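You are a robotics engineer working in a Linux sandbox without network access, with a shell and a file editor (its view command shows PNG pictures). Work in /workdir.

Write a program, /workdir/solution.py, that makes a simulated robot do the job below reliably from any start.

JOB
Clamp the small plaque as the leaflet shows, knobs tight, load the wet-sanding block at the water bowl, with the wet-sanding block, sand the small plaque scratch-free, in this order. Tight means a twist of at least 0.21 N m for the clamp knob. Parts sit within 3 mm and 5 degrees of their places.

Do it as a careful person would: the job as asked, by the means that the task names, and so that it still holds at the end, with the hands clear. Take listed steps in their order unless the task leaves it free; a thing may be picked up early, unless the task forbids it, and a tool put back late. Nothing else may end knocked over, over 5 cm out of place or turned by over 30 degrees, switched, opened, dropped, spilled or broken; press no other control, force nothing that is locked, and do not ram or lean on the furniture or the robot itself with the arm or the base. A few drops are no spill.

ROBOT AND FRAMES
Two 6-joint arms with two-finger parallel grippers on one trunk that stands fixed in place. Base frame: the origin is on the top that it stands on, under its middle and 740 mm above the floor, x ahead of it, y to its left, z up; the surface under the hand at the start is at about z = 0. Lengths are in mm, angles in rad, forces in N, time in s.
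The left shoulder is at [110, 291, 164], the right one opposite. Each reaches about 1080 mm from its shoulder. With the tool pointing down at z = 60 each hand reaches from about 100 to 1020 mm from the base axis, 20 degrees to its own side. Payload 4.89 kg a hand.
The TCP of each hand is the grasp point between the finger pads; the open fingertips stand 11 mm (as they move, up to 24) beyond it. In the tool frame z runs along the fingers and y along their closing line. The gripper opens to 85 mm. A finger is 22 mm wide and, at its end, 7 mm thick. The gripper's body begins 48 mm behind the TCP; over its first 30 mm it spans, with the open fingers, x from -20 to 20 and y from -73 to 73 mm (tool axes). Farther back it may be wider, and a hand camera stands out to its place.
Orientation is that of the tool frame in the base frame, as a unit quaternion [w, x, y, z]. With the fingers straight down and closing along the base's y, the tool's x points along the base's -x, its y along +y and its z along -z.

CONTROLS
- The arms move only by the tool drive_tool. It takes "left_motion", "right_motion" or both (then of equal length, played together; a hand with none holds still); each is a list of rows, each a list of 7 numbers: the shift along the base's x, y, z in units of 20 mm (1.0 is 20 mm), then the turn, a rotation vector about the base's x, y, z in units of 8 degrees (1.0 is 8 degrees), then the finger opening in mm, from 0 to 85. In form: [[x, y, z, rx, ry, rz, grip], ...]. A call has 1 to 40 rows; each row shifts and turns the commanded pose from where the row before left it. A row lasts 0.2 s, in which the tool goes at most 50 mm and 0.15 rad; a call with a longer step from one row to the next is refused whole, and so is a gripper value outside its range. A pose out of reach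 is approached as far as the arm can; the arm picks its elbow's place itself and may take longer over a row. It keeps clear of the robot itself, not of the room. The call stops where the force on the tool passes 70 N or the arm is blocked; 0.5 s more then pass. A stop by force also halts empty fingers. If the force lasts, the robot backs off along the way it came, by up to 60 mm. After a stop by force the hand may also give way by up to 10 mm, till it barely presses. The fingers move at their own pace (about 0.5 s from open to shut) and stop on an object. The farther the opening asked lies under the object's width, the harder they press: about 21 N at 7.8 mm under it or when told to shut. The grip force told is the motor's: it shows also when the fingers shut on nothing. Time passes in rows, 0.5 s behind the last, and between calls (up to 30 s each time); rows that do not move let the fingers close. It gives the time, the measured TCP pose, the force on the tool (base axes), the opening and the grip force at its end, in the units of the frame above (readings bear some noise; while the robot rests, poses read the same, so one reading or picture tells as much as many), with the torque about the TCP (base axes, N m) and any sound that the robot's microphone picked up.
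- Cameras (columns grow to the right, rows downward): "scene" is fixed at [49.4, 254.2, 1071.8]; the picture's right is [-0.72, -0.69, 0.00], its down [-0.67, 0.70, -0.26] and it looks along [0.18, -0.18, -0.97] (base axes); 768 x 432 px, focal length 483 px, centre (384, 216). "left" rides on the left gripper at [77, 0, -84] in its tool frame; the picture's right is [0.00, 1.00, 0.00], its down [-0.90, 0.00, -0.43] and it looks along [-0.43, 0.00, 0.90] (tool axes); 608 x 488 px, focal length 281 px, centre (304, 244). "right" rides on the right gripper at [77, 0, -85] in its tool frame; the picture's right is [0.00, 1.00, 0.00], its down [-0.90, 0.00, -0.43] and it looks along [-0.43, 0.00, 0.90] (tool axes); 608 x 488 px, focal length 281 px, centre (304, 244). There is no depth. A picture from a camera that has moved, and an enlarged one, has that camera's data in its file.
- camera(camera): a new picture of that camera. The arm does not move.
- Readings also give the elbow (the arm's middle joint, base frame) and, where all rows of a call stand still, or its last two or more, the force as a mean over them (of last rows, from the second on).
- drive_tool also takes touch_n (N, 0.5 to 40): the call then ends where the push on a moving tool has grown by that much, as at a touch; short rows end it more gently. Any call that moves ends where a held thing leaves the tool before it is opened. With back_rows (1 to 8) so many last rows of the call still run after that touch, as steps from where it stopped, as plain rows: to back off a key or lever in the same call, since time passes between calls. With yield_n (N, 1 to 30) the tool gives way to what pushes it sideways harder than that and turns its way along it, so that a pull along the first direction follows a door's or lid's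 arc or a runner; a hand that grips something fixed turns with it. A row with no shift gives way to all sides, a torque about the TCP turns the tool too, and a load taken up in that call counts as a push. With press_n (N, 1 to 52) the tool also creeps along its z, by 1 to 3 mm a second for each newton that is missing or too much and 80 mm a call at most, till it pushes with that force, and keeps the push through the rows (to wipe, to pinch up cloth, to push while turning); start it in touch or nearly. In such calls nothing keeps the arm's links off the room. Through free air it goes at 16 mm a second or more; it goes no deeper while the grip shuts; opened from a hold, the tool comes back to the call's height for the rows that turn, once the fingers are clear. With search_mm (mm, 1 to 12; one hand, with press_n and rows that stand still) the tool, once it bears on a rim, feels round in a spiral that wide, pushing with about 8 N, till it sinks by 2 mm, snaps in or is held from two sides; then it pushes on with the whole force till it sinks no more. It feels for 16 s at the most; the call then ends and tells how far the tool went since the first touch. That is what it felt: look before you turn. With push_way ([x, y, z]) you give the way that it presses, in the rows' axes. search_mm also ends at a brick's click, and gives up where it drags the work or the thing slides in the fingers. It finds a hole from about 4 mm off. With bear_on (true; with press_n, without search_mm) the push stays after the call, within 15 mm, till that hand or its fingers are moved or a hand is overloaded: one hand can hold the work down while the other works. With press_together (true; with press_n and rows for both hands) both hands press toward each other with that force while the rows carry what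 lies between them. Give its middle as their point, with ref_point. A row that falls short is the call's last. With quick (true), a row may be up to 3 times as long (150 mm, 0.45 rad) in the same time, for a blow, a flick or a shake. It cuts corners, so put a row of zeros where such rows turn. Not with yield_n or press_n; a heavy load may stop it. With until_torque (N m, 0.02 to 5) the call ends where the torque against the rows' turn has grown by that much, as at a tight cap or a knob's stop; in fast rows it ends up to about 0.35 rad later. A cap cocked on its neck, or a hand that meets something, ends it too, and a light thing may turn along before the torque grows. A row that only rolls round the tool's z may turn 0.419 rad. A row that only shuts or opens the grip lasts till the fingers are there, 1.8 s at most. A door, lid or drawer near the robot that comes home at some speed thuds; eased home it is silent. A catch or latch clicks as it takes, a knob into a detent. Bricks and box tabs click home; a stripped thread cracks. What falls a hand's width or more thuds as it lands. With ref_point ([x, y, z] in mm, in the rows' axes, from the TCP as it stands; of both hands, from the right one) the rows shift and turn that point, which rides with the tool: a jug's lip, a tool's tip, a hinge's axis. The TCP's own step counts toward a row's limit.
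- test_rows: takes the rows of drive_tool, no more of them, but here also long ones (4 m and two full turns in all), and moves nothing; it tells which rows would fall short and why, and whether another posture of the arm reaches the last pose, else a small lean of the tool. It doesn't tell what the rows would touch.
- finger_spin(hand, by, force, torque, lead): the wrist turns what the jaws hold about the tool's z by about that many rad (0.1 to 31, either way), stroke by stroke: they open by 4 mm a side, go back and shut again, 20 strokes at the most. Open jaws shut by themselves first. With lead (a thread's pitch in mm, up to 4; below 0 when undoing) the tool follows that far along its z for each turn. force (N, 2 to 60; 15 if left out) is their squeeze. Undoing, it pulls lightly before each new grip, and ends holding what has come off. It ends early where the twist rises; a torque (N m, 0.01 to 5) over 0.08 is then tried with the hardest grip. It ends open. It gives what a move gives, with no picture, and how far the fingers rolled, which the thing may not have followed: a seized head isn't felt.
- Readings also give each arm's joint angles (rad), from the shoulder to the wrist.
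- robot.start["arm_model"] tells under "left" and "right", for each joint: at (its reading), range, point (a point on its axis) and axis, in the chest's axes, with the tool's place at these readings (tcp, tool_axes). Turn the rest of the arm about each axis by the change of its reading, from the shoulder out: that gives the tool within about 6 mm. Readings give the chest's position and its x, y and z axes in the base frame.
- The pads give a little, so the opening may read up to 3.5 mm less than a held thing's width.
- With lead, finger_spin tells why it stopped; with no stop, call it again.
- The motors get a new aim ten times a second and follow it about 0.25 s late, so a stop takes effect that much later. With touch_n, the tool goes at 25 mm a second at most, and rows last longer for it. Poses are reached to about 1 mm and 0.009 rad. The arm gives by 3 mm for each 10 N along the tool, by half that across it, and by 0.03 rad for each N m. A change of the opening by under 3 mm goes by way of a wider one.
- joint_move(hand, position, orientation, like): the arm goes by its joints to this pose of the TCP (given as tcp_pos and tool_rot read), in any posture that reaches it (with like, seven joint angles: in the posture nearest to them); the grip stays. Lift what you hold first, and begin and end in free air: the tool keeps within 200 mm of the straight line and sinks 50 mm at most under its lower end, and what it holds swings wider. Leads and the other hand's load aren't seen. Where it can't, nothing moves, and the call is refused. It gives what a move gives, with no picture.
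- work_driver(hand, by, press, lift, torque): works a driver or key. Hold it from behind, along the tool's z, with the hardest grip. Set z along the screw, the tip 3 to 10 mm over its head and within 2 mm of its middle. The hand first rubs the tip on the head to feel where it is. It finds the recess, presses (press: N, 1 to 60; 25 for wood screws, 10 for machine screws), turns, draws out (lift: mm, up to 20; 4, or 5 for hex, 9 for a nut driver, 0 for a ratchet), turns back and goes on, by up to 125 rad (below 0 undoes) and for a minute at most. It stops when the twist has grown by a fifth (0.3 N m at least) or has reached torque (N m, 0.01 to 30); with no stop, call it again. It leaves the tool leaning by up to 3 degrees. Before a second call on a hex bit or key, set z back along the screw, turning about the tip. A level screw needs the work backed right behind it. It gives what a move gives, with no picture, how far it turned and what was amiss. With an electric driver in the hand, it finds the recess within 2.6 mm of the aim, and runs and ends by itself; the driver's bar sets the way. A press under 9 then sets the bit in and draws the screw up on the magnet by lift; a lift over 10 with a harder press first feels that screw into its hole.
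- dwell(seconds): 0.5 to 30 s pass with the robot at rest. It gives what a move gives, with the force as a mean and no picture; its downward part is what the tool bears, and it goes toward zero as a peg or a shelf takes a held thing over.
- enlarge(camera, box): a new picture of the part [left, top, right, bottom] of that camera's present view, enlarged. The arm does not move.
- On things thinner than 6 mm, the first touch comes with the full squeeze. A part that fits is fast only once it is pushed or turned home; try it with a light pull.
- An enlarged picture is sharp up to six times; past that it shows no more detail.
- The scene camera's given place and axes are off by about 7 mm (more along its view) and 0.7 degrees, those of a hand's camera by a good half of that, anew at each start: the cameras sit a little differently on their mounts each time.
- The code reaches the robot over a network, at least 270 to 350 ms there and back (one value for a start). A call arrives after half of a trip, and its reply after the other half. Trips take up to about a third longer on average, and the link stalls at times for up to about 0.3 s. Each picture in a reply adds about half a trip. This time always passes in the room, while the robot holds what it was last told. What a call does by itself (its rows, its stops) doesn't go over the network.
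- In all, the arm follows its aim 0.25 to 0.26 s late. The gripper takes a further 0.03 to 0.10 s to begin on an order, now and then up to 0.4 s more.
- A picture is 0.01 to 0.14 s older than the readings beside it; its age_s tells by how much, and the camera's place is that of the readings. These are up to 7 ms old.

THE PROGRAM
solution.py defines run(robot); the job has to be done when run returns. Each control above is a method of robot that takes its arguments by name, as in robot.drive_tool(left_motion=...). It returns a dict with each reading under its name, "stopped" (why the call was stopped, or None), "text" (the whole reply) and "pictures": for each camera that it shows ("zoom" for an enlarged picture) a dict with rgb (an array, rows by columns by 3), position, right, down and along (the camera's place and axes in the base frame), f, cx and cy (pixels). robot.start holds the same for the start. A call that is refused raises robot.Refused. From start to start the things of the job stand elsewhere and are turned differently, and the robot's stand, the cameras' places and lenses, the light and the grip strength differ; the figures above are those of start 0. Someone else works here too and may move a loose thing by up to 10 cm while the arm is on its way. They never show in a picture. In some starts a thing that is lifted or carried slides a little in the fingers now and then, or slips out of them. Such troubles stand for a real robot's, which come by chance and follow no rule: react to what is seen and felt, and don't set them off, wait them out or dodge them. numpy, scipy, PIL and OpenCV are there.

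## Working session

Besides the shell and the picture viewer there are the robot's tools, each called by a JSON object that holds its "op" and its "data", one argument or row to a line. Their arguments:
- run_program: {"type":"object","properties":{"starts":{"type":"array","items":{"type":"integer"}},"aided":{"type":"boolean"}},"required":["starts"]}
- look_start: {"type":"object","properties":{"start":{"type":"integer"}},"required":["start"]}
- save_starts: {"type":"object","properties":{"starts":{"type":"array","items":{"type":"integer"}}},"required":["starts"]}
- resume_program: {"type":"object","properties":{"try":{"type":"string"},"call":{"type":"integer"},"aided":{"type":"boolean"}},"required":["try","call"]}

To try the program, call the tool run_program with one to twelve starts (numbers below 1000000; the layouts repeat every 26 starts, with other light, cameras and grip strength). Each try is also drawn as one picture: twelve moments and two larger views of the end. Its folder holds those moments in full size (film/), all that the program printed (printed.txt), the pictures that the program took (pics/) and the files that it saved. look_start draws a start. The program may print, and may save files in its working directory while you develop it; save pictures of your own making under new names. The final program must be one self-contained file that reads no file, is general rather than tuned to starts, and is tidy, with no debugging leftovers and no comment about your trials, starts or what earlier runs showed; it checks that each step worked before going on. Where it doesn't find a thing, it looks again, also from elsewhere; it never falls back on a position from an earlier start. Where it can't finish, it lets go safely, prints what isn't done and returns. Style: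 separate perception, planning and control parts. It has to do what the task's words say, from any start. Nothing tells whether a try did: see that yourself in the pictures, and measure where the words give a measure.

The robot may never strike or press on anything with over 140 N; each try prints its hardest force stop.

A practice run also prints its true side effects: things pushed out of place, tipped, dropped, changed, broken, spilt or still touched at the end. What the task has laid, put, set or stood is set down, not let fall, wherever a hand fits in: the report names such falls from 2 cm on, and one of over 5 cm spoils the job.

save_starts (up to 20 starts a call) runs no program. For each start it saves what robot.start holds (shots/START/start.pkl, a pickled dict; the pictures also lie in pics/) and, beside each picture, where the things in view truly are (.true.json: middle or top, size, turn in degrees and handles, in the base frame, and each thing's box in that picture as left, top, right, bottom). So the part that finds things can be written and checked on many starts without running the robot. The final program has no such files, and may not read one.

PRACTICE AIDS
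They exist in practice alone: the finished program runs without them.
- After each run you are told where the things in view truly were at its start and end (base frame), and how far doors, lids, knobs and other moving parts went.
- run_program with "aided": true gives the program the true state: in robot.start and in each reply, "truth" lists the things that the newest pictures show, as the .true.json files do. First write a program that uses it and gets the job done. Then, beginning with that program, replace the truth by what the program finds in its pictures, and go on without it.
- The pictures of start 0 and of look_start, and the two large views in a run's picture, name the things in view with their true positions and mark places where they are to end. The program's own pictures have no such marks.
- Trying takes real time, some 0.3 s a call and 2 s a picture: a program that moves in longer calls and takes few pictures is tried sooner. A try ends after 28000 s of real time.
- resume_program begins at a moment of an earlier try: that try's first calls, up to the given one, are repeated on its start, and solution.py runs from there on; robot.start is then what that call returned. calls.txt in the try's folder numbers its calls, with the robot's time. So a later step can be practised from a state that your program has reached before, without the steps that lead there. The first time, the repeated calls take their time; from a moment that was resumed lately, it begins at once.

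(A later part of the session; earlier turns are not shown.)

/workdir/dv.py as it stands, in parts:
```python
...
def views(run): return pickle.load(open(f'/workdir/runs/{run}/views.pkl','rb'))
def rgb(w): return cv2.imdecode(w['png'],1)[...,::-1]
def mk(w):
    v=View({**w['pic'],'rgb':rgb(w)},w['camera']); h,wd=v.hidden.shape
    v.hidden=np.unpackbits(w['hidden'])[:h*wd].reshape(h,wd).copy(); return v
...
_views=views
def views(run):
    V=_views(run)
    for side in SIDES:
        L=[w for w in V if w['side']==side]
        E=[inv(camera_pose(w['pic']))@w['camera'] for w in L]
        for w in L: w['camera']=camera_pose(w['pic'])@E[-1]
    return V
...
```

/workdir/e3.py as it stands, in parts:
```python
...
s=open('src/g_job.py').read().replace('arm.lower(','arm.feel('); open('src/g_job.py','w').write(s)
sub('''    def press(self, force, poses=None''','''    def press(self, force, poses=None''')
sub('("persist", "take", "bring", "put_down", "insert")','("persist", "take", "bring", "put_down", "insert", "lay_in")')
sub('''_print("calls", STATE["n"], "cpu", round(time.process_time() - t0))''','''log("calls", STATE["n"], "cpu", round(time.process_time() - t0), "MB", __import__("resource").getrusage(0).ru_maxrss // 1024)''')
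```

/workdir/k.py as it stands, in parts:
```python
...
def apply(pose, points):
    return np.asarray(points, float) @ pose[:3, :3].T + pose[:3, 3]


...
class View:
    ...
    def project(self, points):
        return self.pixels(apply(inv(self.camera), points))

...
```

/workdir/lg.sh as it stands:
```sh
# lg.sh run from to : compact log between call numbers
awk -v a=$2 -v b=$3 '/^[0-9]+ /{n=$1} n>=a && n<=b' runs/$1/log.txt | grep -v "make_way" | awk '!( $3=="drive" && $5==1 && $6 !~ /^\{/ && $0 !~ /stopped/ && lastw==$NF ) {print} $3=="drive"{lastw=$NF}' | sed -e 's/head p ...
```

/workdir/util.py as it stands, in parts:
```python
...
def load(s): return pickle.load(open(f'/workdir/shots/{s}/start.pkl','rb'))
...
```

{"op": "run_program", "data": {
  "starts": [500003,100009,100020,200010,300017,400004,500033,47,48,49],
  "aided": true
}}

```text
start 500003: the program ran to its end; ended at 1241 s after 489 calls; force stops 0; side effects: none; picture: runs/028_start500003/film.png
truly, at the start (base frame, mm): small plaque middle [194.0, 293.0, 9.0], turned 17.0 degrees; jig jaw middle [102.0, -41.0, 6.0], turned -80.0 degrees; jig jaw middle [227.0, -114.0, 6.0], turned -59.0 degrees; clamp knob middle [412.0, 101.0, 10.0], turned 2.0 degrees; clamp knob middle [453.0, -179.0, 10.0], turned 163.0 degrees; wet-sanding block middle [409.0, 210.0, 21.0], turned -100.0 degrees; water bowl middle [297.0, 447.0, 22.0], turned -17.0 degrees; sanding leaflet middle [594.0, 109.0, 133.0], turned -93.0 degrees; orange t-shirt middle [353.0, -317.0, 31.0]
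truly, at the end (base frame, mm): small plaque middle [296.0, 104.0, 25.0], turned 90.0 degrees; jig jaw middle [296.0, 202.0, 22.0], turned 90.0 degrees; jig jaw middle [295.0, 9.0, 22.0], turned -91.0 degrees; clamp knob middle [295.0, 229.0, 38.0], turned -17.0 degrees; clamp knob middle [295.0, -19.0, 38.0], turned -138.0 degrees; wet-sanding block middle [409.0, 210.0, 21.0], turned -100.0 degrees; water bowl middle [297.0, 447.0, 22.0], turned -17.0 degrees; sanding leaflet middle [594.0, 109.0, 133.0], turned -93.0 degrees; orange t-shirt middle [354.0, -316.0, 24.0]
[94] Setback (fit the first jaw): the jig jaw slipped out of the fingers.
[212] Setback (tighten the second knob): the clamp knob slipped out of the fingers.
[243] Setback (tighten the second knob): the clamp knob is no longer where it was.
[339] Setback (lay the plaque between the jaws): the plaque is no longer where it was.
[415] Setback (wet the block and sand the plaque): the sanding block slipped out of the fingers.

start 100009: the program ran to its end; ended at 1338 s after 517 calls; force stops 0; side effects: none; picture: runs/028_start100009/film.png
truly, at the start (base frame, mm): small plaque middle [311.0, 537.0, 9.0], turned -32.0 degrees; jig jaw middle [145.0, 88.0, 6.0], turned -8.0 degrees; jig jaw middle [421.0, 240.0, 6.0], turned 103.0 degrees; clamp knob middle [393.0, 121.0, 10.0], turned 146.0 degrees; clamp knob middle [507.0, 126.0, 10.0], turned 17.0 degrees; wet-sanding block middle [415.0, 407.0, 21.0], turned 163.0 degrees; water bowl middle [111.0, 667.0, 22.0], turned 121.0 degrees; orange t-shirt middle [353.0, -117.0, 31.0]; sanding leaflet middle [611.0, 411.0, 133.0], turned -87.0 degrees
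truly, at the end (base frame, mm): small plaque middle [295.0, 305.0, 25.0], turned -90.0 degrees; jig jaw middle [295.0, 209.0, 22.0], turned -90.0 degrees; jig jaw middle [295.0, 401.0, 22.0], turned 91.0 degrees; clamp knob middle [295.0, 429.0, 38.0], turned 92.0 degrees; clamp knob middle [295.0, 181.0, 38.0], turned -102.0 degrees; wet-sanding block middle [416.0, 407.0, 21.0], turned 164.0 degrees; water bowl middle [111.0, 667.0, 22.0], turned 121.0 degrees; sanding leaflet middle [611.0, 411.0, 133.0], turned -87.0 degrees; orange t-shirt middle [352.0, -117.0, 28.0]
[143] Setback (tighten the first knob): the clamp knob slipped out of the fingers.
[177] Setback (tighten the first knob): the clamp knob slipped out of the fingers.
[316] Setback (tighten the second knob): the clamp knob slipped out of the fingers.

start 100020: the program ran to its end; ended at 1833 s after 754 calls; force stops 0; side effects: none; picture: runs/028_start100020/film.png
truly, at the start (base frame, mm): small plaque middle [317.0, 605.0, 9.0], turned 167.0 degrees; jig jaw middle [125.0, 218.0, 6.0], turned -138.0 degrees; jig jaw middle [333.0, 142.0, 6.0], turned 6.0 degrees; clamp knob middle [383.0, 319.0, 10.0], turned 172.0 degrees; clamp knob middle [464.0, 357.0, 10.0], turned -64.0 degrees; wet-sanding block middle [473.0, 680.0, 21.0], turned -134.0 degrees; water bowl middle [86.0, 736.0, 22.0], turned 35.0 degrees; orange t-shirt middle [353.0, -17.0, 31.0]; sanding leaflet middle [622.0, 405.0, 133.0], turned -92.0 degrees
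truly, at the end (base frame, mm): small plaque middle [296.0, 405.0, 25.0], turned 90.0 degrees; jig jaw middle [295.0, 309.0, 22.0], turned -91.0 degrees; jig jaw middle [295.0, 501.0, 22.0], turned 91.0 degrees; clamp knob middle [295.0, 529.0, 38.0], turned 14.0 degrees; clamp knob middle [295.0, 281.0, 38.0], turned -31.0 degrees; wet-sanding block middle [473.0, 680.0, 21.0], turned -135.0 degrees; water bowl middle [86.0, 736.0, 22.0], turned 35.0 degrees; sanding leaflet middle [622.0, 405.0, 133.0], turned -92.0 degrees; orange t-shirt middle [353.0, -17.0, 31.0]
[152] Setback (tighten the first knob): the clamp knob slipped out of the fingers.
[214] Setback (tighten the first knob): the clamp knob slipped out of the fingers.
[273] Setback (tighten the first knob): the clamp knob is no longer where it was.
[301] Setback (tighten the first knob): the clamp knob is no longer where it was.
[324] Setback (tighten the first knob): the clamp knob is no longer where it was.
[458] Setback (tighten the second knob): the clamp knob is no longer where it was.
[538] Setback (tighten the second knob): the clamp knob slipped out of the fingers.
[616] Setback (lay the plaque between the jaws): the plaque does not sit in its place.
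[657] Setback (lay the plaque between the jaws): the plaque does not sit in its place.

start 200010: the program ran to its end; ended at 1531 s after 686 calls; force stops 0; side effects: none; picture: runs/028_start200010/film.png
truly, at the start (base frame, mm): small plaque middle [110.0, 234.0, 9.0], turned 58.0 degrees; jig jaw middle [135.0, 53.0, 6.0], turned 136.0 degrees; jig jaw middle [119.0, -69.0, 6.0], turned -38.0 degrees; clamp knob middle [256.0, -86.0, 10.0], turned 14.0 degrees; clamp knob middle [386.0, -133.0, 10.0], turned -38.0 degrees; wet-sanding block middle [384.0, 292.0, 21.0], turned -8.0 degrees; water bowl middle [359.0, 430.0, 22.0], turned -142.0 degrees; sanding leaflet middle [594.0, 83.0, 133.0], turned -93.0 degrees
truly, at the end (base frame, mm): small plaque middle [296.0, 104.0, 25.0], turned 91.0 degrees; jig jaw middle [295.0, 201.0, 22.0], turned 89.0 degrees; jig jaw middle [295.0, 8.0, 22.0], turned -92.0 degrees; clamp knob middle [295.0, 229.0, 38.0], turned -7.0 degrees; clamp knob middle [295.0, -19.0, 38.0], turned -65.0 degrees; wet-sanding block middle [384.0, 293.0, 21.0], turned -8.0 degrees; water bowl middle [359.0, 430.0, 22.0], turned -142.0 degrees; sanding leaflet middle [594.0, 83.0, 133.0], turned -93.0 degrees; orange t-shirt middle [353.0, -317.0, 31.0]
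[87] Setback (fit the first jaw): the jig jaw slipped out of the fingers.
[121] Setback (fit the first jaw): the jig jaw slipped out of the fingers.
[208] Setback (fit the first jaw): the jig jaw slipped out of the fingers.
[255] Setback (fit the first jaw): the jig jaw slipped out of the fingers.
[413] Setback (lay the plaque between the jaws): the plaque does not sit in its place.
[459] Setback (lay the plaque between the jaws): the plaque does not sit in its place.
[501] Setback (lay the plaque between the jaws): the plaque does not sit in its place.
[546] Setback (lay the plaque between the jaws): the plaque does not sit in its place.
[591] Setback (lay the plaque between the jaws): the plaque does not sit in its place.

start 300017: the program ran to its end; ended at 882 s after 320 calls; force stops 0; side effects: none; picture: runs/028_start300017/film.png
truly, at the start (base frame, mm): small plaque middle [370.0, 310.0, 9.0], turned 1.0 degrees; jig jaw middle [129.0, -10.0, 6.0], turned 173.0 degrees; jig jaw middle [214.0, -217.0, 6.0], turned 89.0 degrees; clamp knob middle [410.0, 22.0, 10.0], turned 139.0 degrees; clamp knob middle [416.0, -74.0, 10.0], turned -124.0 degrees; wet-sanding block middle [429.0, 133.0, 21.0], turned -161.0 degrees; water bowl middle [352.0, 446.0, 22.0], turned 80.0 degrees; sanding leaflet middle [598.0, 193.0, 133.0], turned -86.0 degrees; orange t-shirt middle [353.0, -317.0, 31.0]
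truly, at the end (base frame, mm): small plaque middle [296.0, 104.0, 25.0], turned 90.0 degrees; jig jaw middle [295.0, 201.0, 22.0], turned 92.0 degrees; jig jaw middle [294.0, 8.0, 22.0], turned -90.0 degrees; clamp knob middle [295.0, 229.0, 38.0], turned 62.0 degrees; clamp knob middle [295.0, -19.0, 38.0], turned 153.0 degrees; wet-sanding block middle [429.0, 133.0, 21.0], turned -161.0 degrees; water bowl middle [352.0, 446.0, 22.0], turned 80.0 degrees; sanding leaflet middle [598.0, 193.0, 133.0], turned -86.0 degrees; orange t-shirt middle [353.0, -317.0, 31.0]
[80] Setback (fit the first jaw): the jig jaw is no longer where it was.
[226] Setback (lay the plaque between the jaws): the plaque slipped out of the fingers.

start 400004: the program ran to its end; ended at 1057 s after 375 calls; force stops 0; side effects: none; picture: runs/028_start400004/film.png
truly, at the start (base frame, mm): small plaque middle [250.0, 414.0, 9.0], turned 3.0 degrees; jig jaw middle [107.0, 132.0, 6.0], turned -45.0 degrees; jig jaw middle [121.0, 7.0, 6.0], turned 104.0 degrees; clamp knob middle [421.0, 148.0, 10.0], turned 168.0 degrees; clamp knob middle [401.0, 9.0, 10.0], turned 1.0 degrees; wet-sanding block middle [407.0, 222.0, 21.0], turned 91.0 degrees; water bowl middle [456.0, 537.0, 22.0], turned -109.0 degrees; sanding leaflet middle [584.0, 205.0, 133.0], turned -90.0 degrees; orange t-shirt middle [353.0, -217.0, 31.0]
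truly, at the end (base frame, mm): small plaque middle [295.0, 204.0, 25.0], turned 90.0 degrees; jig jaw middle [295.0, 302.0, 22.0], turned 92.0 degrees; jig jaw middle [294.0, 109.0, 22.0], turned -91.0 degrees; clamp knob middle [295.0, 329.0, 38.0], turned 160.0 degrees; clamp knob middle [295.0, 81.0, 38.0], turned -14.0 degrees; wet-sanding block middle [421.0, 306.0, 21.0], turned 91.0 degrees; water bowl middle [456.0, 537.0, 22.0], turned -109.0 degrees; sanding leaflet middle [584.0, 205.0, 133.0], turned -90.0 degrees; orange t-shirt middle [353.0, -217.0, 31.0]
[219] Setback (wet the block and sand the plaque): the sanding block is no longer where it was.
[256] Setback (wet the block and sand the plaque): the left arm stopped: stopped in row 4 (left hand): the arm was blocked (forearm on something outside); the commanded pose is now the measured one.
[261] Setback while setting down: the sanding block slipped out of the fingers.

start 500033: the program ran to its end; ended at 1461 s after 603 calls; force stops 0; side effects: none; picture: runs/028_start500033/film.png
truly, at the start (base frame, mm): small plaque middle [282.0, 322.0, 9.0], turned 177.0 degrees; jig jaw middle [143.0, -35.0, 6.0], turned -47.0 degrees; jig jaw middle [245.0, -113.0, 6.0], turned -98.0 degrees; clamp knob middle [410.0, 110.0, 10.0], turned -168.0 degrees; clamp knob middle [310.0, -119.0, 10.0], turned 1.0 degrees; wet-sanding block middle [408.0, 307.0, 21.0], turned 93.0 degrees; water bowl middle [275.0, 489.0, 22.0], turned -150.0 degrees; sanding leaflet middle [567.0, 117.0, 133.0], turned -97.0 degrees
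truly, at the end (base frame, mm): small plaque middle [295.0, 104.0, 25.0], turned 90.0 degrees; jig jaw middle [295.0, 202.0, 22.0], turned 90.0 degrees; jig jaw middle [295.0, 8.0, 22.0], turned -89.0 degrees; clamp knob middle [295.0, 229.0, 38.0], turned 93.0 degrees; clamp knob middle [295.0, -19.0, 38.0], turned -71.0 degrees; wet-sanding block middle [407.0, 306.0, 21.0], turned -87.0 degrees; water bowl middle [275.0, 489.0, 22.0], turned -150.0 degrees; sanding leaflet middle [567.0, 117.0, 133.0], turned -97.0 degrees; orange t-shirt middle [353.0, -317.0, 31.0]
[88] Setback (fit the first jaw): the jig jaw slipped out of the fingers.
[176] Setback (tighten the first knob): the clamp knob slipped out of the fingers.
[415] Setback (wet the block and sand the plaque): the sanding block slipped out of the fingers.

start 47: the program ran to its end; ended at 851 s after 301 calls; force stops 0; side effects: none; picture: runs/028_start47/film.png
truly, at the start (base frame, mm): small plaque middle [114.0, 191.0, 9.0], turned 129.0 degrees; jig jaw middle [324.0, -139.0, 6.0], turned -108.0 degrees; jig jaw middle [115.0, -29.0, 6.0], turned -57.0 degrees; clamp knob middle [406.0, -73.0, 10.0], turned -58.0 degrees; clamp knob middle [401.0, -200.0, 10.0], turned 38.0 degrees; wet-sanding block middle [259.0, 325.0, 21.0], turned -23.0 degrees; water bowl middle [333.0, 477.0, 22.0], turned -42.0 degrees; sanding leaflet middle [604.0, 122.0, 133.0], turned -95.0 degrees; orange t-shirt middle [353.0, -317.0, 31.0]
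truly, at the end (base frame, mm): small plaque middle [296.0, 105.0, 25.0], turned 90.0 degrees; jig jaw middle [295.0, 9.0, 22.0], turned -92.0 degrees; jig jaw middle [295.0, 202.0, 22.0], turned 91.0 degrees; clamp knob middle [295.0, 229.0, 38.0], turned -104.0 degrees; clamp knob middle [295.0, -19.0, 38.0], turned 18.0 degrees; wet-sanding block middle [208.0, 395.0, 21.0], turned -25.0 degrees; water bowl middle [333.0, 477.0, 22.0], turned -42.0 degrees; sanding leaflet middle [604.0, 122.0, 133.0], turned -95.0 degrees; orange t-shirt middle [353.0, -317.0, 31.0]
[215] Setback (wet the block and sand the plaque): the sanding block is no longer where it was.

start 48: the program ran to its end; ended at 785 s after 257 calls; force stops 0; side effects: none; picture: runs/028_start48/film.png
truly, at the start (base frame, mm): small plaque middle [150.0, 279.0, 9.0], turned 32.0 degrees; jig jaw middle [167.0, 55.0, 6.0], turned -139.0 degrees; jig jaw middle [323.0, -145.0, 6.0], turned -70.0 degrees; clamp knob middle [493.0, -82.0, 10.0], turned -176.0 degrees; clamp knob middle [448.0, -185.0, 10.0], turned -72.0 degrees; wet-sanding block middle [400.0, 284.0, 21.0], turned -66.0 degrees; water bowl middle [338.0, 419.0, 22.0], turned 79.0 degrees; sanding leaflet middle [595.0, 184.0, 133.0], turned -87.0 degrees; orange t-shirt middle [353.0, -317.0, 31.0]
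truly, at the end (base frame, mm): small plaque middle [295.0, 104.0, 25.0], turned 90.0 degrees; jig jaw middle [295.0, 202.0, 22.0], turned 91.0 degrees; jig jaw middle [295.0, 9.0, 22.0], turned -91.0 degrees; clamp knob middle [295.0, 229.0, 38.0], turned 162.0 degrees; clamp knob middle [295.0, -19.0, 38.0], turned -97.0 degrees; wet-sanding block middle [400.0, 282.0, 21.0], turned -66.0 degrees; water bowl middle [338.0, 419.0, 22.0], turned 79.0 degrees; sanding leaflet middle [595.0, 184.0, 133.0], turned -87.0 degrees; orange t-shirt middle [353.0, -317.0, 31.0]

start 49: the program ran to its end; ended at 756 s after 255 calls; force stops 0; side effects: none; picture: runs/028_start49/film.png
truly, at the start (base frame, mm): small plaque middle [194.0, 293.0, 9.0], turned 17.0 degrees; jig jaw middle [102.0, -41.0, 6.0], turned -80.0 degrees; jig jaw middle [227.0, -114.0, 6.0], turned -59.0 degrees; clamp knob middle [412.0, 101.0, 10.0], turned 2.0 degrees; clamp knob middle [453.0, -179.0, 10.0], turned 163.0 degrees; wet-sanding block middle [409.0, 210.0, 21.0], turned -100.0 degrees; water bowl middle [297.0, 447.0, 22.0], turned -17.0 degrees; sanding leaflet middle [594.0, 109.0, 133.0], turned -93.0 degrees; orange t-shirt middle [353.0, -317.0, 31.0]
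truly, at the end (base frame, mm): small plaque middle [296.0, 105.0, 25.0], turned 90.0 degrees; jig jaw middle [295.0, 9.0, 22.0], turned -92.0 degrees; jig jaw middle [295.0, 202.0, 22.0], turned 90.0 degrees; clamp knob middle [295.0, 229.0, 38.0], turned -16.0 degrees; clamp knob middle [295.0, -19.0, 38.0], turned 137.0 degrees; wet-sanding block middle [408.0, 209.0, 21.0], turned -100.0 degrees; water bowl middle [297.0, 447.0, 22.0], turned -17.0 degrees; sanding leaflet middle [594.0, 109.0, 133.0], turned -93.0 degrees; orange t-shirt middle [353.0, -317.0, 31.0]
```

```bash
cd /workdir && grep -m1 "things" runs/028_start400004/log.txt | cut -c1-700; sh lg.sh 028_start400004 240 275 230
```

```text
  things [('jig', '(290.9,207.5,0.0|89.8|0.0,0.0)'), ('jig jaw', '(106.7,134.9,0.0|-45.6|0.0,0.0)'), ('jig jaw', '(120.3,4.3,0.0|104.3|0.0,0.0)'), ('clamp knob', '(418.5,148.5,0.0|-16.9|0.0,0.0)'), ('clamp knob', '(401.0,24.2,0.0|-6.7|0.0,0.0)'), ('plaque', '(253.7,417.9,0.0|3.1|0.0,0.0)'), ('sanding block', '(411.7,222.2,0.0|90.2|0.0,0.0)'), ('water bowl', '(457.6,542.6,-0.0|-12.3|0.0,0.0)')] cloth 425 [ 258.  -237.9] [ 444.  -123.9] wall 662.1 leaflet (482.8,253.3,0.0|-3.0|0.0,0.0) 0.0
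240 t765 r 17  (391.4,249.5,120.9|59.9|-0.0,-0.3) f [0.6, 0.0, 0.2] w 85.1 
241 camera right
  fit locate sanding block [422.6 306.   27. ] [0.0] -> (422.6,305.5,0.0|90.5|0.0,0.0) up [0. 0. 1.] seen 1.00 sup 0.94 true [422.0, 306.0, 21.0] 91.0 0
>> take left sanding block cost 0.7 grasp (-4.7,0.0,41.2|-180.0|0.0,12.0)
243 t775 r 13  (249.6,-43.1,340.6|44.9|0.3,-0.1) f [-0.4, -0.5, 0.4] w 85.1 
245 t780 l 18  (424.9,298.0,131.5|-89.4|0.1,12.1) f [-0.7, 0.7, -0.8] w 58.3 
246 camera left
  fit confirm sanding block (422.6,305.5,0.0|90.5|0.0,0.0) -> (422.1,305.9,0.0|90.8|0.0,0.0) seen 1.00 sup 1.00 true [422.0, 306.0, 21.0] 91.0 0
248 t783 l 4  (421.2,302.1,85.6|-89.2|0.1,12.0) f [-1.5, -0.2, 0.0] w 58.3 
249 t787 l 18 {'touch_n': 6} (422.9,302.1,41.1|-89.2|0.1,12.0) f [-0.2, -0.2, 0.8] w 58.3 
250 camera left
  fit confirm sanding block (422.1,305.9,0.0|90.8|0.0,0.0) -> (422.0,306.3,0.0|90.4|0.0,0.0) seen 1.00 sup 1.00 true [422.0, 306.0, 21.0] 91.0 0
252 t790 l 1  (421.9,302.5,41.3|-89.8|-0.2,11.6) f [-0.2, -0.7, 0.1] w 37.9 
253 t792 l 7  (421.9,303.2,111.7|-89.8|-0.2,11.6) f [-0.9, 0.3, -0.7] w 37.9 
>> bring left 
255 t795 l 8  (457.2,538.6,115.5|-80.1|0.0,11.7) f [-0.3, 0.3, 0.4] w 37.9 
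256 t797 l 4  (457.8,533.8,114.2|-80.4|0.3,-8.0) f [0.7, 0.3, -0.3] w 37.9 the left forearm leant on something, up to 76 N | hardest press of base, trunk or arm so far: 75 N | STOP4 the arm was blocked (forearm on something outsid
PRINT Setback (wet the block and sand the plaque): the left arm stopped: STOP4 the arm was blocked (forearm on something outside); the commanded pose is now the measured one.
257 t798 l 1  (457.6,533.7,122.4|-80.4|0.1,-8.0) f [-0.4, 0.0, -0.6] w 37.9 the left forearm leant on something, up to 15 N | hardest press of base, trunk or arm so far: 75 N
>> put_down left 
>> bring left 
259 t800 l 4  (440.4,418.5,118.5|-85.1|0.4,1.8) f [0.1, -0.4, -0.1] w 37.9 hardest press of base, trunk or arm so far: 75 N
260 t802 l 3  (440.2,419.1,117.9|-85.0|0.1,-13.3) f [-0.4, 0.4, -1.2] w 37.9 hardest press of base, trunk or arm so far: 75 N
DROP sanding block (440.2,419.1,117.9|-85.0|0.1,-13.3)
261 t804 l 2  (440.3,419.1,117.8|-85.0|0.1,-13.2) f [0.4, 0.6, 0.8] w 84.7 hardest press of base, trunk or arm so far: 75 N
PRINT Setback while setting down: the sanding block slipped out of the fingers.
>> search 
264 t809 l 14  (440.3,416.1,260.5|0.0|0.2,-0.2) f [-0.6, 0.4, 0.6] w 58.1 hardest press of base, trunk or arm so far: 75 N
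266 camera left
  fit locate sanding block [453.2 331.9  27. ] [0.0] -> (444.4,366.2,31.0|96.9|0.0,-90.0) up [1. 0. 0.] seen 0.62 sup 1.00 true [446.0, 346.0, 31.0] -85.0 92
268 t817 l 21  (440.2,416.1,261.1|150.2|-0.4,0.0) f [-1.1, 0.2, -0.5] w 84.7 hardest press of base, trunk or arm so far: 75 N
269 camera left
  fit locate sanding block [442.8 335.7  27. ] [0.0] -> (442.5,365.8,31.0|98.0|-0.0,-90.0) up [1. 0. 0.] seen 0.62 sup 1.00 true [446.0, 346.0, 31.0] -85.0 92
271 t824 l 17  (473.7,505.1,338.6|29.7|0.1,0.2) f [0.5, 0.6, 0.0] w 84.7 hardest press of base, trunk or arm so far: 75 N
273 t828 r 15  (388.8,331.6,121.4|0.1|-0.1,0.0) f [0.0, 0.3, 0.7] w 85.1 hardest press of base, trunk or arm so far: 75 N
274 camera right
```

```bash
cd /workdir && sh lg.sh 028_start200010 385 460 200
```

```text
386 t947 r 10  (110.5,234.8,116.1|57.6|0.0,-0.2) f [0.1, -1.0, -0.1] w 70.2 
387 camera right
  fit confirm plaque (111.4,234.9,0.0|57.8|0.0,0.0) -> (110.0,234.8,0.0|58.0|0.0,0.0) seen 1.00 sup 1.00 true [110.0, 234.0, 9.0] 58.0 0
389 t950 r 4  (111.2,235.6,69.0|58.2|-0.1,-0.1) f [-0.5, -0.3, -1.0] w 70.2 
391 t955 r 19 {'touch_n': 6} (109.2,234.2,23.7|57.6|0.2,0.4) f [-1.2, -0.8, -0.1] w 70.2 
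392 camera right
  fit confirm plaque (110.0,234.8,0.0|58.0|0.0,0.0) -> (110.7,234.8,0.0|58.0|0.0,0.0) seen 0.93 sup 1.00 true [110.0, 234.0, 9.0] 58.0 0
394 t959 r 1  (110.8,235.0,24.8|58.1|0.0,0.0) f [0.5, -0.3, -0.4] w 51.8 
395 t961 r 6  (111.7,234.2,98.9|58.1|0.1,-0.1) f [-0.3, 0.2, -0.6] w 51.8 
>> bring right 
397 t964 r 8  (294.2,104.6,95.4|90.2|-0.1,0.1) f [-0.1, -0.3, -1.5] w 51.8 
398 camera right
  fit check_hold plaque (294.2,104.3,70.6|90.2|-0.1,0.1) -> (294.5,103.9,70.4|90.2|-0.0,-0.6) seen 0.57 sup 1.00 true [294.0, 104.0, 79.0] 90.0 0
>> lay_in right  
399 t966 r 2  (294.2,108.1,70.7|90.0|-0.2,-7.3) f [0.6, -0.3, -0.6] w 51.8 
401 t970 r 12 {'touch_n': 3} (294.2,109.3,48.6|90.0|-0.2,-7.3) f [-0.4, -0.5, -0.6] w 51.8 STOP12 touch
402 t973 r 13 {'touch_n': 4} (294.6,104.8,49.2|90.1|-0.2,-7.3) f [0.1, 1.1, -1.3] w 51.8 STOP8 touch
403 t974 r 13 {'touch_n': 4} (294.9,104.6,49.0|90.1|-0.2,-7.3) f [0.8, 0.8, -0.9] w 51.8 STOP3 touch
404 t976 r 13 {'touch_n': 4} (295.1,104.4,48.9|90.1|-0.2,-7.3) f [1.4, 0.6, -1.3] w 51.8 STOP3 touch
405 t977 r 13 {'touch_n': 4} (295.0,104.5,48.7|90.1|-0.2,-7.3) f [0.4, 0.6, -1.8] w 51.8 STOP3 touch
406 t984 r 29 {'press_n': 5} (294.5,106.9,49.4|89.9|-0.2,0.2) f [1.3, -0.6, 3.0] w 51.8 
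407 t986 r 1  (294.5,107.0,49.3|89.9|-0.2,0.1) f [0.2, -0.9, -0.5] w 70.4 
408 t988 r 8  (293.2,107.1,137.3|89.8|0.2,0.3) f [0.3, 0.3, 0.6] w 70.4 
409 camera right
411 t993 r 13  (294.8,104.0,146.4|-179.9|0.0,0.3) f [1.2, -0.3, 0.3] w 70.4 
412 t994 r 1  (294.9,104.0,146.3|-180.0|-0.0,0.3) f [0.3, 0.0, -0.9] w 85.2 
413 camera right
  fit verify plaque (294.9,104.9,16.4|90.1|0.0,0.0) -> (294.7,106.9,21.3|90.3|0.0,-6.1) seen 1.00 sup 1.00 true [295.0, 106.0, 31.0] 90.0 6
PRINT Setback (lay the plaque between the jaws): the plaque does not sit in its place.
>> search 
415 t998 l 8  (219.5,238.6,438.4|-15.1|0.0,-0.1) f [-0.5, -0.1, 0.0] w 85.0 
417 t1004 r 25  (294.4,106.4,257.7|-0.3|0.0,-0.2) f [-0.4, -0.7, 0.1] w 85.2 
418 camera right
  fit locate plaque [302.1 107.2   9. ] [0.0, np.float64(16.0)] -> (295.9,106.3,18.8|88.9|-3.5,-1.0) up [ 0.  -0.1  1. ] seen 1.00 sup 0.94 true [295.0, 106.0, 31.0] 90.0 6
420 t1007 r 5  (237.5,109.0,121.3|0.3|-0.3,-0.2) f [-0.1, -0.5, -0.2] w 85.2 
421 camera right
423 t1013 r 17  (334.6,50.3,118.6|120.0|0.2,-0.0) f [1.0, 0.0, -0.3] w 85.2 
424 camera right
426 t1021 r 33  (394.0,162.3,119.3|-120.0|0.0,0.3) f [-0.8, 1.0, 0.1] w 85.2 
427 camera right
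429 t1031 r 40  (366.0,110.3,118.7|172.8|0.2,-0.2) f [0.4, -0.1, -0.2] w 85.2 
431 camera right
  fit locate plaque [302.1 107.2   9. ] [0.0, np.float64(16.0)] -> (294.9,106.6,22.8|90.1|-4.0,-5.6) up [ 0.1 -0.1  1. ] seen 0.94 sup 0.93 true [295.0, 106.0, 31.0] 90.0 6
>> take right plaque cost 0.0 grasp (0.0,0.0,24.8|0.0|0.0,0.0)
432 t1036 r 1  (367.1,107.2,120.7|179.8|-0.1,0.3) f [0.1, 0.4, 0.4] w 70.5 
434 t1041 r 14  (287.6,104.7,138.2|90.1|-3.9,-5.7) f [0.5, -0.2, 0.1] w 70.5 
435 camera right
  fit confirm plaque (294.9,106.6,22.8|90.1|-4.0,-5.6) -> (295.5,107.1,22.8|90.3|-4.0,-5.6) seen 1.00 sup 1.00 true [295.0, 106.0, 31.0] 90.0 6
437 t1043 r 4  (290.5,105.7,91.1|90.3|-3.8,-5.6) f [-0.4, -0.8, -1.0] w 70.5 
439 t1049 r 18 {'touch_n': 6} (294.0,103.4,47.4|90.3|-3.7,-5.5) f [0.1, -0.3, 0.4] w 70.5 
440 camera right
  fit confirm plaque (295.5,107.1,22.8|90.3|-4.0,-5.6) -> (295.7,107.4,22.8|90.5|-4.0,-5.6) seen 0.96 sup 1.00 true [295.0, 106.0, 31.0] 90.0 6
442 t1053 r 1  (294.0,104.9,46.8|90.2|-4.2,-5.8) f [-0.3, 0.4, 0.5] w 52.3 
443 t1054 r 5  (294.4,105.2,104.6|90.2|-4.2,-5.8) f [-0.7, -0.4, -1.4] w 52.3 
>> bring right 
446 camera right
  fit check_hold plaque (294.5,105.0,72.1|90.3|-0.2,0.0) -> (294.5,104.6,72.1|90.3|-0.1,0.0) seen 0.58 sup 1.00 true [295.0, 104.0, 80.0] 90.0 2
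>> lay_in right  
447 t1058 r 3  (295.3,107.9,70.0|89.8|0.1,-7.9) f [-0.3, 0.4, -1.1] w 52.3 
449 t1062 r 13 {'touch_n': 3} (294.6,106.1,49.2|90.2|-0.1,-8.4) f [0.2, 0.0, 0.1] w 52.3 STOP11 touch
450 t1064 r 13 {'touch_n': 4} (295.1,104.4,49.3|90.2|-0.1,-8.4) f [0.1, -0.1, -0.7] w 52.3 STOP4 touch
451 t1066 r 13 {'touch_n': 4} (295.3,103.3,50.4|90.3|-0.2,-8.6) f [1.0, 2.5, -1.2] w 52.3 STOP6 touch
452 t1073 r 30 {'press_n': 5} (295.2,105.6,47.4|89.8|-0.4,-0.2) f [1.7, -0.5, 4.4] w 51.8 
453 t1075 r 1  (295.0,105.6,47.4|89.8|-0.4,-0.4) f [-0.5, -0.3, 0.2] w 70.6 
454 t1077 r 8  (294.0,106.4,134.8|89.8|-0.3,0.3) f [0.8, 0.5, 0.1] w 70.6 
455 camera right
457 t1082 r 13  (295.3,104.3,145.9|179.7|0.5,-0.1) f [0.3, 0.0, -0.3] w 70.6 
458 t1083 r 1  (295.2,104.2,146.7|179.7|0.5,0.0) f [0.8, 0.2, 1.4] w 85.2 
459 camera right
  fit verify plaque (294.9,104.9,16.4|90.1|0.0,0.0) -> (295.1,106.0,22.3|90.4|0.0,-4.8) seen 1.00 sup 0.96 true [295.0, 105.0, 31.0] 90.0 6
PRINT Setback (lay the plaque between the jaws): the plaque does not sit in its place.
>> search 
```

```bash
cd /workdir && for d in runs/02[3-8]_*; do n=$(grep -c "plaque does not sit" $d/log.txt 2>/dev/null); m=$(grep -c ">> lay_in" $d/log.txt 2>/dev/null); [ "$n" != 0 ] && echo $d $n $m; done; ls -d runs/02[3-8]_* | wc -l; ls runs/028_start200010; sh lg.sh 028_start100020 596 700 200 | grep -v "camera\|locate" | grep -A12 "lay_in"| head -60
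```

```text
runs/023_start45 1 2
runs/023_start50 1 1
runs/025_start200001
runs/026_start200020 1 2
runs/026_start400001 1 2
runs/028_start100020 2 3
runs/028_start200010 5 6
51
calls.txt
film
film.png
log.txt
pics
printed.txt
solution.py
views.pkl
>> lay_in left  
606 t1531 l 2  (295.0,429.1,76.8|-90.1|0.4,-4.5) f [0.1, -0.7, -0.2] w 52.2 
607 t1534 l 12 {'touch_n': 3} (294.6,429.2,53.1|-90.1|0.4,-4.5) f [-0.4, -0.9, -0.5] w 52.2 STOP11 touch
608 t1537 l 13 {'touch_n': 4} (295.6,423.5,53.8|-89.8|0.1,-4.3) f [-0.1, 1.5, -0.9] w 52.2 STOP9 touch
609 t1544 l 30 {'press_n': 5} (295.9,426.5,46.9|-89.9|0.2,-13.0) f [2.9, 0.1, 2.4] w 52.2 
610 t1545 l 1  (295.9,426.4,46.8|-89.9|0.3,-13.2) f [-0.4, 0.2, -0.1] w 70.4 
611 t1548 l 8  (294.3,426.9,136.0|-89.9|-0.0,-12.7) f [-0.6, -0.7, 0.1] w 70.4 
614 t1552 l 14  (295.6,404.7,146.2|0.3|0.2,-0.0) f [0.2, -0.2, -0.4] w 70.4 
615 t1554 l 1  (295.8,404.8,145.6|0.1|0.2,-0.0) f [0.3, -0.3, 0.5] w 85.3 
  fit verify plaque (295.0,405.1,16.4|90.2|0.0,0.0) -> (295.6,403.9,17.9|90.4|0.1,-4.6) seen 1.00 sup 0.87 true [296.0, 405.0, 25.0] 90.0 0
PRINT Setback (lay the plaque between the jaws): the plaque does not sit in its place.
>> search 
618 t1556 l 4  (294.7,403.3,259.7|0.1|-0.1,-0.1) f [0.2, -0.2, 0.6] w 85.3 
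--
>> lay_in right  
647 t1613 r 3  (295.5,407.4,72.1|90.2|-0.3,-7.5) f [0.0, -0.1, -0.6] w 51.7 
648 t1616 r 13 {'touch_n': 3} (295.1,407.2,48.7|90.4|-0.2,-7.6) f [-1.4, 0.5, -2.0] w 51.7 STOP12 touch
649 t1618 r 13 {'touch_n': 4} (295.7,402.9,49.5|90.4|-0.2,-7.6) f [0.3, 1.2, -1.2] w 51.7 STOP8 touch
650 t1625 r 30 {'press_n': 5} (295.5,405.7,46.7|90.2|0.2,0.5) f [1.1, -2.0, 5.3] w 51.7 
651 t1627 r 1  (295.3,405.8,46.7|90.2|0.2,0.4) f [0.6, 0.5, -0.3] w 70.7 
652 t1630 r 8  (295.2,405.4,133.2|90.2|-0.3,0.6) f [0.2, -0.8, -0.3] w 70.7 
655 t1634 r 13  (295.3,406.1,146.8|-179.7|0.3,-0.0) f [-0.1, 0.9, -0.1] w 70.7 
656 t1635 r 1  (295.4,406.2,146.9|-179.8|0.3,-0.0) f [1.0, -0.2, 0.1] w 85.2 
  fit verify plaque (295.0,405.1,16.4|90.2|0.0,0.0) -> (295.5,406.0,22.2|90.5|0.0,-5.2) seen 1.00 sup 0.95 true [295.0, 405.0, 31.0] 90.0 6
PRINT Setback (lay the plaque between the jaws): the plaque does not sit in its place.
>> search 
659 t1641 r 19  (247.9,-43.5,340.7|44.9|0.2,-0.1) f [0.2, -0.1, -1.1] w 85.2 
--
>> lay_in right  
693 t1704 r 3  (295.1,406.7,71.0|-90.4|0.1,9.1) f [-0.5, -0.6, -1.2] w 52.0 
694 t1707 r 12 {'touch_n': 3} (294.9,407.2,49.4|-90.4|0.3,9.3) f [0.4, 0.0, -0.2] w 52.0 STOP11 touch
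695 t1709 r 13 {'touch_n': 4} (294.9,402.6,50.7|-90.3|0.4,9.5) f [1.9, 1.6, -1.7] w 52.0 STOP9 touch
696 t1716 r 30 {'press_n': 5} (295.6,404.6,43.3|-90.4|0.2,0.8) f [3.1, -0.7, 3.3] w 52.0 
697 t1718 r 1  (295.5,404.7,43.2|-90.3|0.1,0.7) f [-0.8, -0.6, -0.1] w 70.4 
698 t1720 r 8  (294.5,406.3,130.7|-90.5|-0.3,1.0) f [0.2, -1.1, 0.0] w 70.4 
```

```bash
cd /workdir && cat dv.py; ls v | head -50; ls start0/pics
```

```text
from k import *
import pickle,glob,sys
from util import mont
np.set_printoptions(precision=2,suppress=True,linewidth=200)
def views(run): return pickle.load(open(f'/workdir/runs/{run}/views.pkl','rb'))
def rgb(w): return cv2.imdecode(w['png'],1)[...,::-1]
def mk(w):
    v=View({**w['pic'],'rgb':rgb(w)},w['camera']); h,wd=v.hidden.shape
    v.hidden=np.unpackbits(w['hidden'])[:h*wd].reshape(h,wd).copy(); return v
KINDS={k.name.split()[-1]:k for k in (JAW,KNOB,PLAQUE,BLOCK,BOWL)}
def truths(w,kind):
    out=[]
    for t in w['truth'] or []:
        if t['name'].split()[-1]==kind.name.split()[-1]:
            out.append(flat(*t['centre'],deg(t.get('yaw',0)))@shift(z=-{JAW:6,KNOB:10,PLAQUE:9,BLOCK:21,BOWL:22}[kind]))
    return out
def draw(w,items=(),mask=True,layer=None,rng=None):
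    v=mk(w); im=rgb(w)[...,::-1].copy()
    if layer:
        L=LAYERS[layer](*np.moveaxis(v.rgb,-1,0)); im=cv2.cvtColor((np.clip((L-rng[0])/(rng[1]-rng[0]),0,1)*255).astype('uint8'),cv2.COLOR_GRAY2BGR)
    if mask:
        c,_=cv2.findContours(v.hidden,cv2.RETR_LIST,cv2.CHAIN_APPROX_NONE); cv2.drawContours(im,c,-1,(0,0,255),1)
    for kind,pose in items:
        for p in v.project(apply(pose,kind.silhouette(apply(inv(pose),v.camera[:3,3]))[0])): 
            if np.abs(p).max()<2000: cv2.circle(im,(int(round(p[0])),int(round(p[1]))),1,(0,255,0),-1)
    cv2.putText(im,f"{w['n']} {w['by']}",(5,18),0,.6,(0,255,255),2)
    return im
_views=views
def views(run):
    V=_views(run)
    for side in SIDES:
        L=[w for w in V if w['side']==side]
        E=[inv(camera_pose(w['pic']))@w['camera'] for w in L]
        for w in L: w['camera']=camera_pose(w['pic'])@E[-1]
    return V
def views(run,recal=True):
    V=_views(run)
    for side in SIDES:
        L=[w for w in V if w['side']==side]
        for w in L: w['camera']=w['tool']@L[0]['mount']
        C=[w for w in L if w['by']=='look_from' and w['things'] and w['jig'] is None]
        if len(C)<3: continue
        J=[p for n,p,l in C[0]['things'] if n=='jig'][0]
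        e,f=calibrate([mk(w) for w in C],J)
        if VERB: print(run,side,len(C),e[:3,3],1000*Rotation.from_matrix(e[:3,:3]).as_rotvec(),f.pose[:2,3],np.degrees(yaw_of(f.pose)).round(2),round(f.support,2))
        for w in L: w['camera']=w['camera']@e
    return V
VERB=False
a.png
a.txt
b.png
exp1.py
m0.png
m1.png
m2.png
m3.png
m4.png
s.png
t21.py
000_left.json
000_left.png
000_right.json
000_right.png
000_scene.json
000_scene.png
```

```bash
cd /workdir && cat util.py && cat > t31.py <<'E'
from dv import *
run=sys.argv[1]; ns=[int(a) for a in sys.argv[2:]]
V=_views(run) if False else pickle.load(open(f'/workdir/runs/{run}/views.pkl','rb'))
ims=[]
for w in V:
    if w['n'] in ns:
        v=mk(w); jig=w['jig']
        xs=np.arange(-150,150,0.25); ys=np.arange(-45,45,0.25)
        x,y=np.meshgrid(xs,ys)
        px=v.project(apply(jig,np.stack([x,y,np.full_like(x,28.4)],-1))).astype(np.float32)
        im=cv2.remap(rgb(w)[...,::-1].copy(),px[...,0],px[...,1],cv2.INTER_CUBIC)
        cv2.putText(im,f"{w['n']} {w['by']}",(5,18),0,.6,(0,255,255),2)
        ims.append(im)
cv2.imwrite('v/s.png',np.vstack(ims))
E
grep -n "fit verify plaque" runs/028_start200010/log.txt | cut -c1-200; grep -B1 "fit verify plaque" runs/028_start200010/log.txt | grep camera; python t31.py 028_start200010 398 413 459
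```

```text
import pickle,json,cv2,numpy as np,glob,os
def load(s): return pickle.load(open(f'/workdir/shots/{s}/start.pkl','rb'))
def truth(s):
    out={}
    for c in ('scene','left','right'):
        p=f'/workdir/shots/{s}/pics/000_{c}.true.json'
        if os.path.exists(p):
            for t in json.load(open(p))['things']: out[(t['name'],tuple(t['centre']))]=t
    return list(out.values())
def pic(path):
    path=path.replace('.png','').replace('.json','')
    d=json.load(open(path+'.json'))
    for k in ('position','right','down','along'): d[k]=np.array(d[k],float)
    d['rgb']=cv2.imread(path+'.png')[:,:,::-1].copy()
    return d
def ray(p,u,v): return p['along']+p['right']*(u-p['cx'])/p['f']+p['down']*(v-p['cy'])/p['f']
def onz(p,u,v,z=0):
    d=ray(p,u,v); return p['position']+d*(z-p['position'][2])/d[2]
def proj(p,X):
    X=np.asarray(X,float)-p['position']; w=X@p['along']
    return np.stack([p['cx']+p['f']*(X@p['right'])/w,p['cy']+p['f']*(X@p['down'])/w],-1)
def mont(files,cols,out,scale=1):
    ims=[cv2.imread(f) if isinstance(f,str) else f for f in files]
    ims=[cv2.resize(i,None,fx=scale,fy=scale,interpolation=cv2.INTER_AREA) for i in ims]
    h=max(i.shape[0] for i in ims); w=max(i.shape[1] for i in ims)
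    ims=[cv2.copyMakeBorder(i,0,h-i.shape[0],0,w-i.shape[1],0) for i in ims]
    while len(ims)%cols: ims.append(ims[0]*0)
    cv2.imwrite(out,np.vstack([np.hstack(ims[k:k+cols]) for k in range(0,len(ims),cols)]))
429:  fit verify plaque (294.9,104.9,16.4|90.1|0.0,0.0) -> (294.7,106.9,21.3|90.3|0.0,-6.1) seen 1.00 sup 1.00 true [295.0, 106.0, 31.0] 90.0 6 mid [294.7 106.   30.2]
478:  fit verify plaque (294.9,104.9,16.4|90.1|0.0,0.0) -> (295.1,106.0,22.3|90.4|0.0,-4.8) seen 1.00 sup 0.96 true [295.0, 105.0, 31.0] 90.0 6 mid [295.1 105.3  31.3]
523:  fit verify plaque (294.9,104.9,16.4|90.1|0.0,0.0) -> (295.3,106.9,23.4|90.9|-0.3,-7.0) seen 1.00 sup 0.99 true [295.0, 106.0, 31.0] 90.0 6 mid [295.3 105.8  32.4]
570:  fit verify plaque (294.9,104.9,16.4|90.1|0.0,0.0) -> (295.2,106.4,21.6|90.7|-0.1,-4.9) seen 1.00 sup 0.92 true [296.0, 105.0, 31.0] 91.0 6 mid [295.2 105.6  30.5]
618:  fit verify plaque (294.9,104.9,16.4|90.1|0.0,0.0) -> (294.8,106.2,22.4|89.9|-0.0,-5.6) seen 1.00 sup 0.94 true [295.0, 105.0, 31.0] 90.0 6 mid [294.8 105.3  31.3]
664:  fit verify plaque (294.9,104.9,16.4|90.1|0.0,0.0) -> (295.5,104.3,16.4|90.6|-0.1,0.3) seen 1.00 sup 1.00 true [296.0, 104.0, 25.0] 91.0 0 mid [295.4 104.3  25.4]
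413 camera right
459 camera right
501 camera right
546 camera right
591 camera right
634 camera right
```

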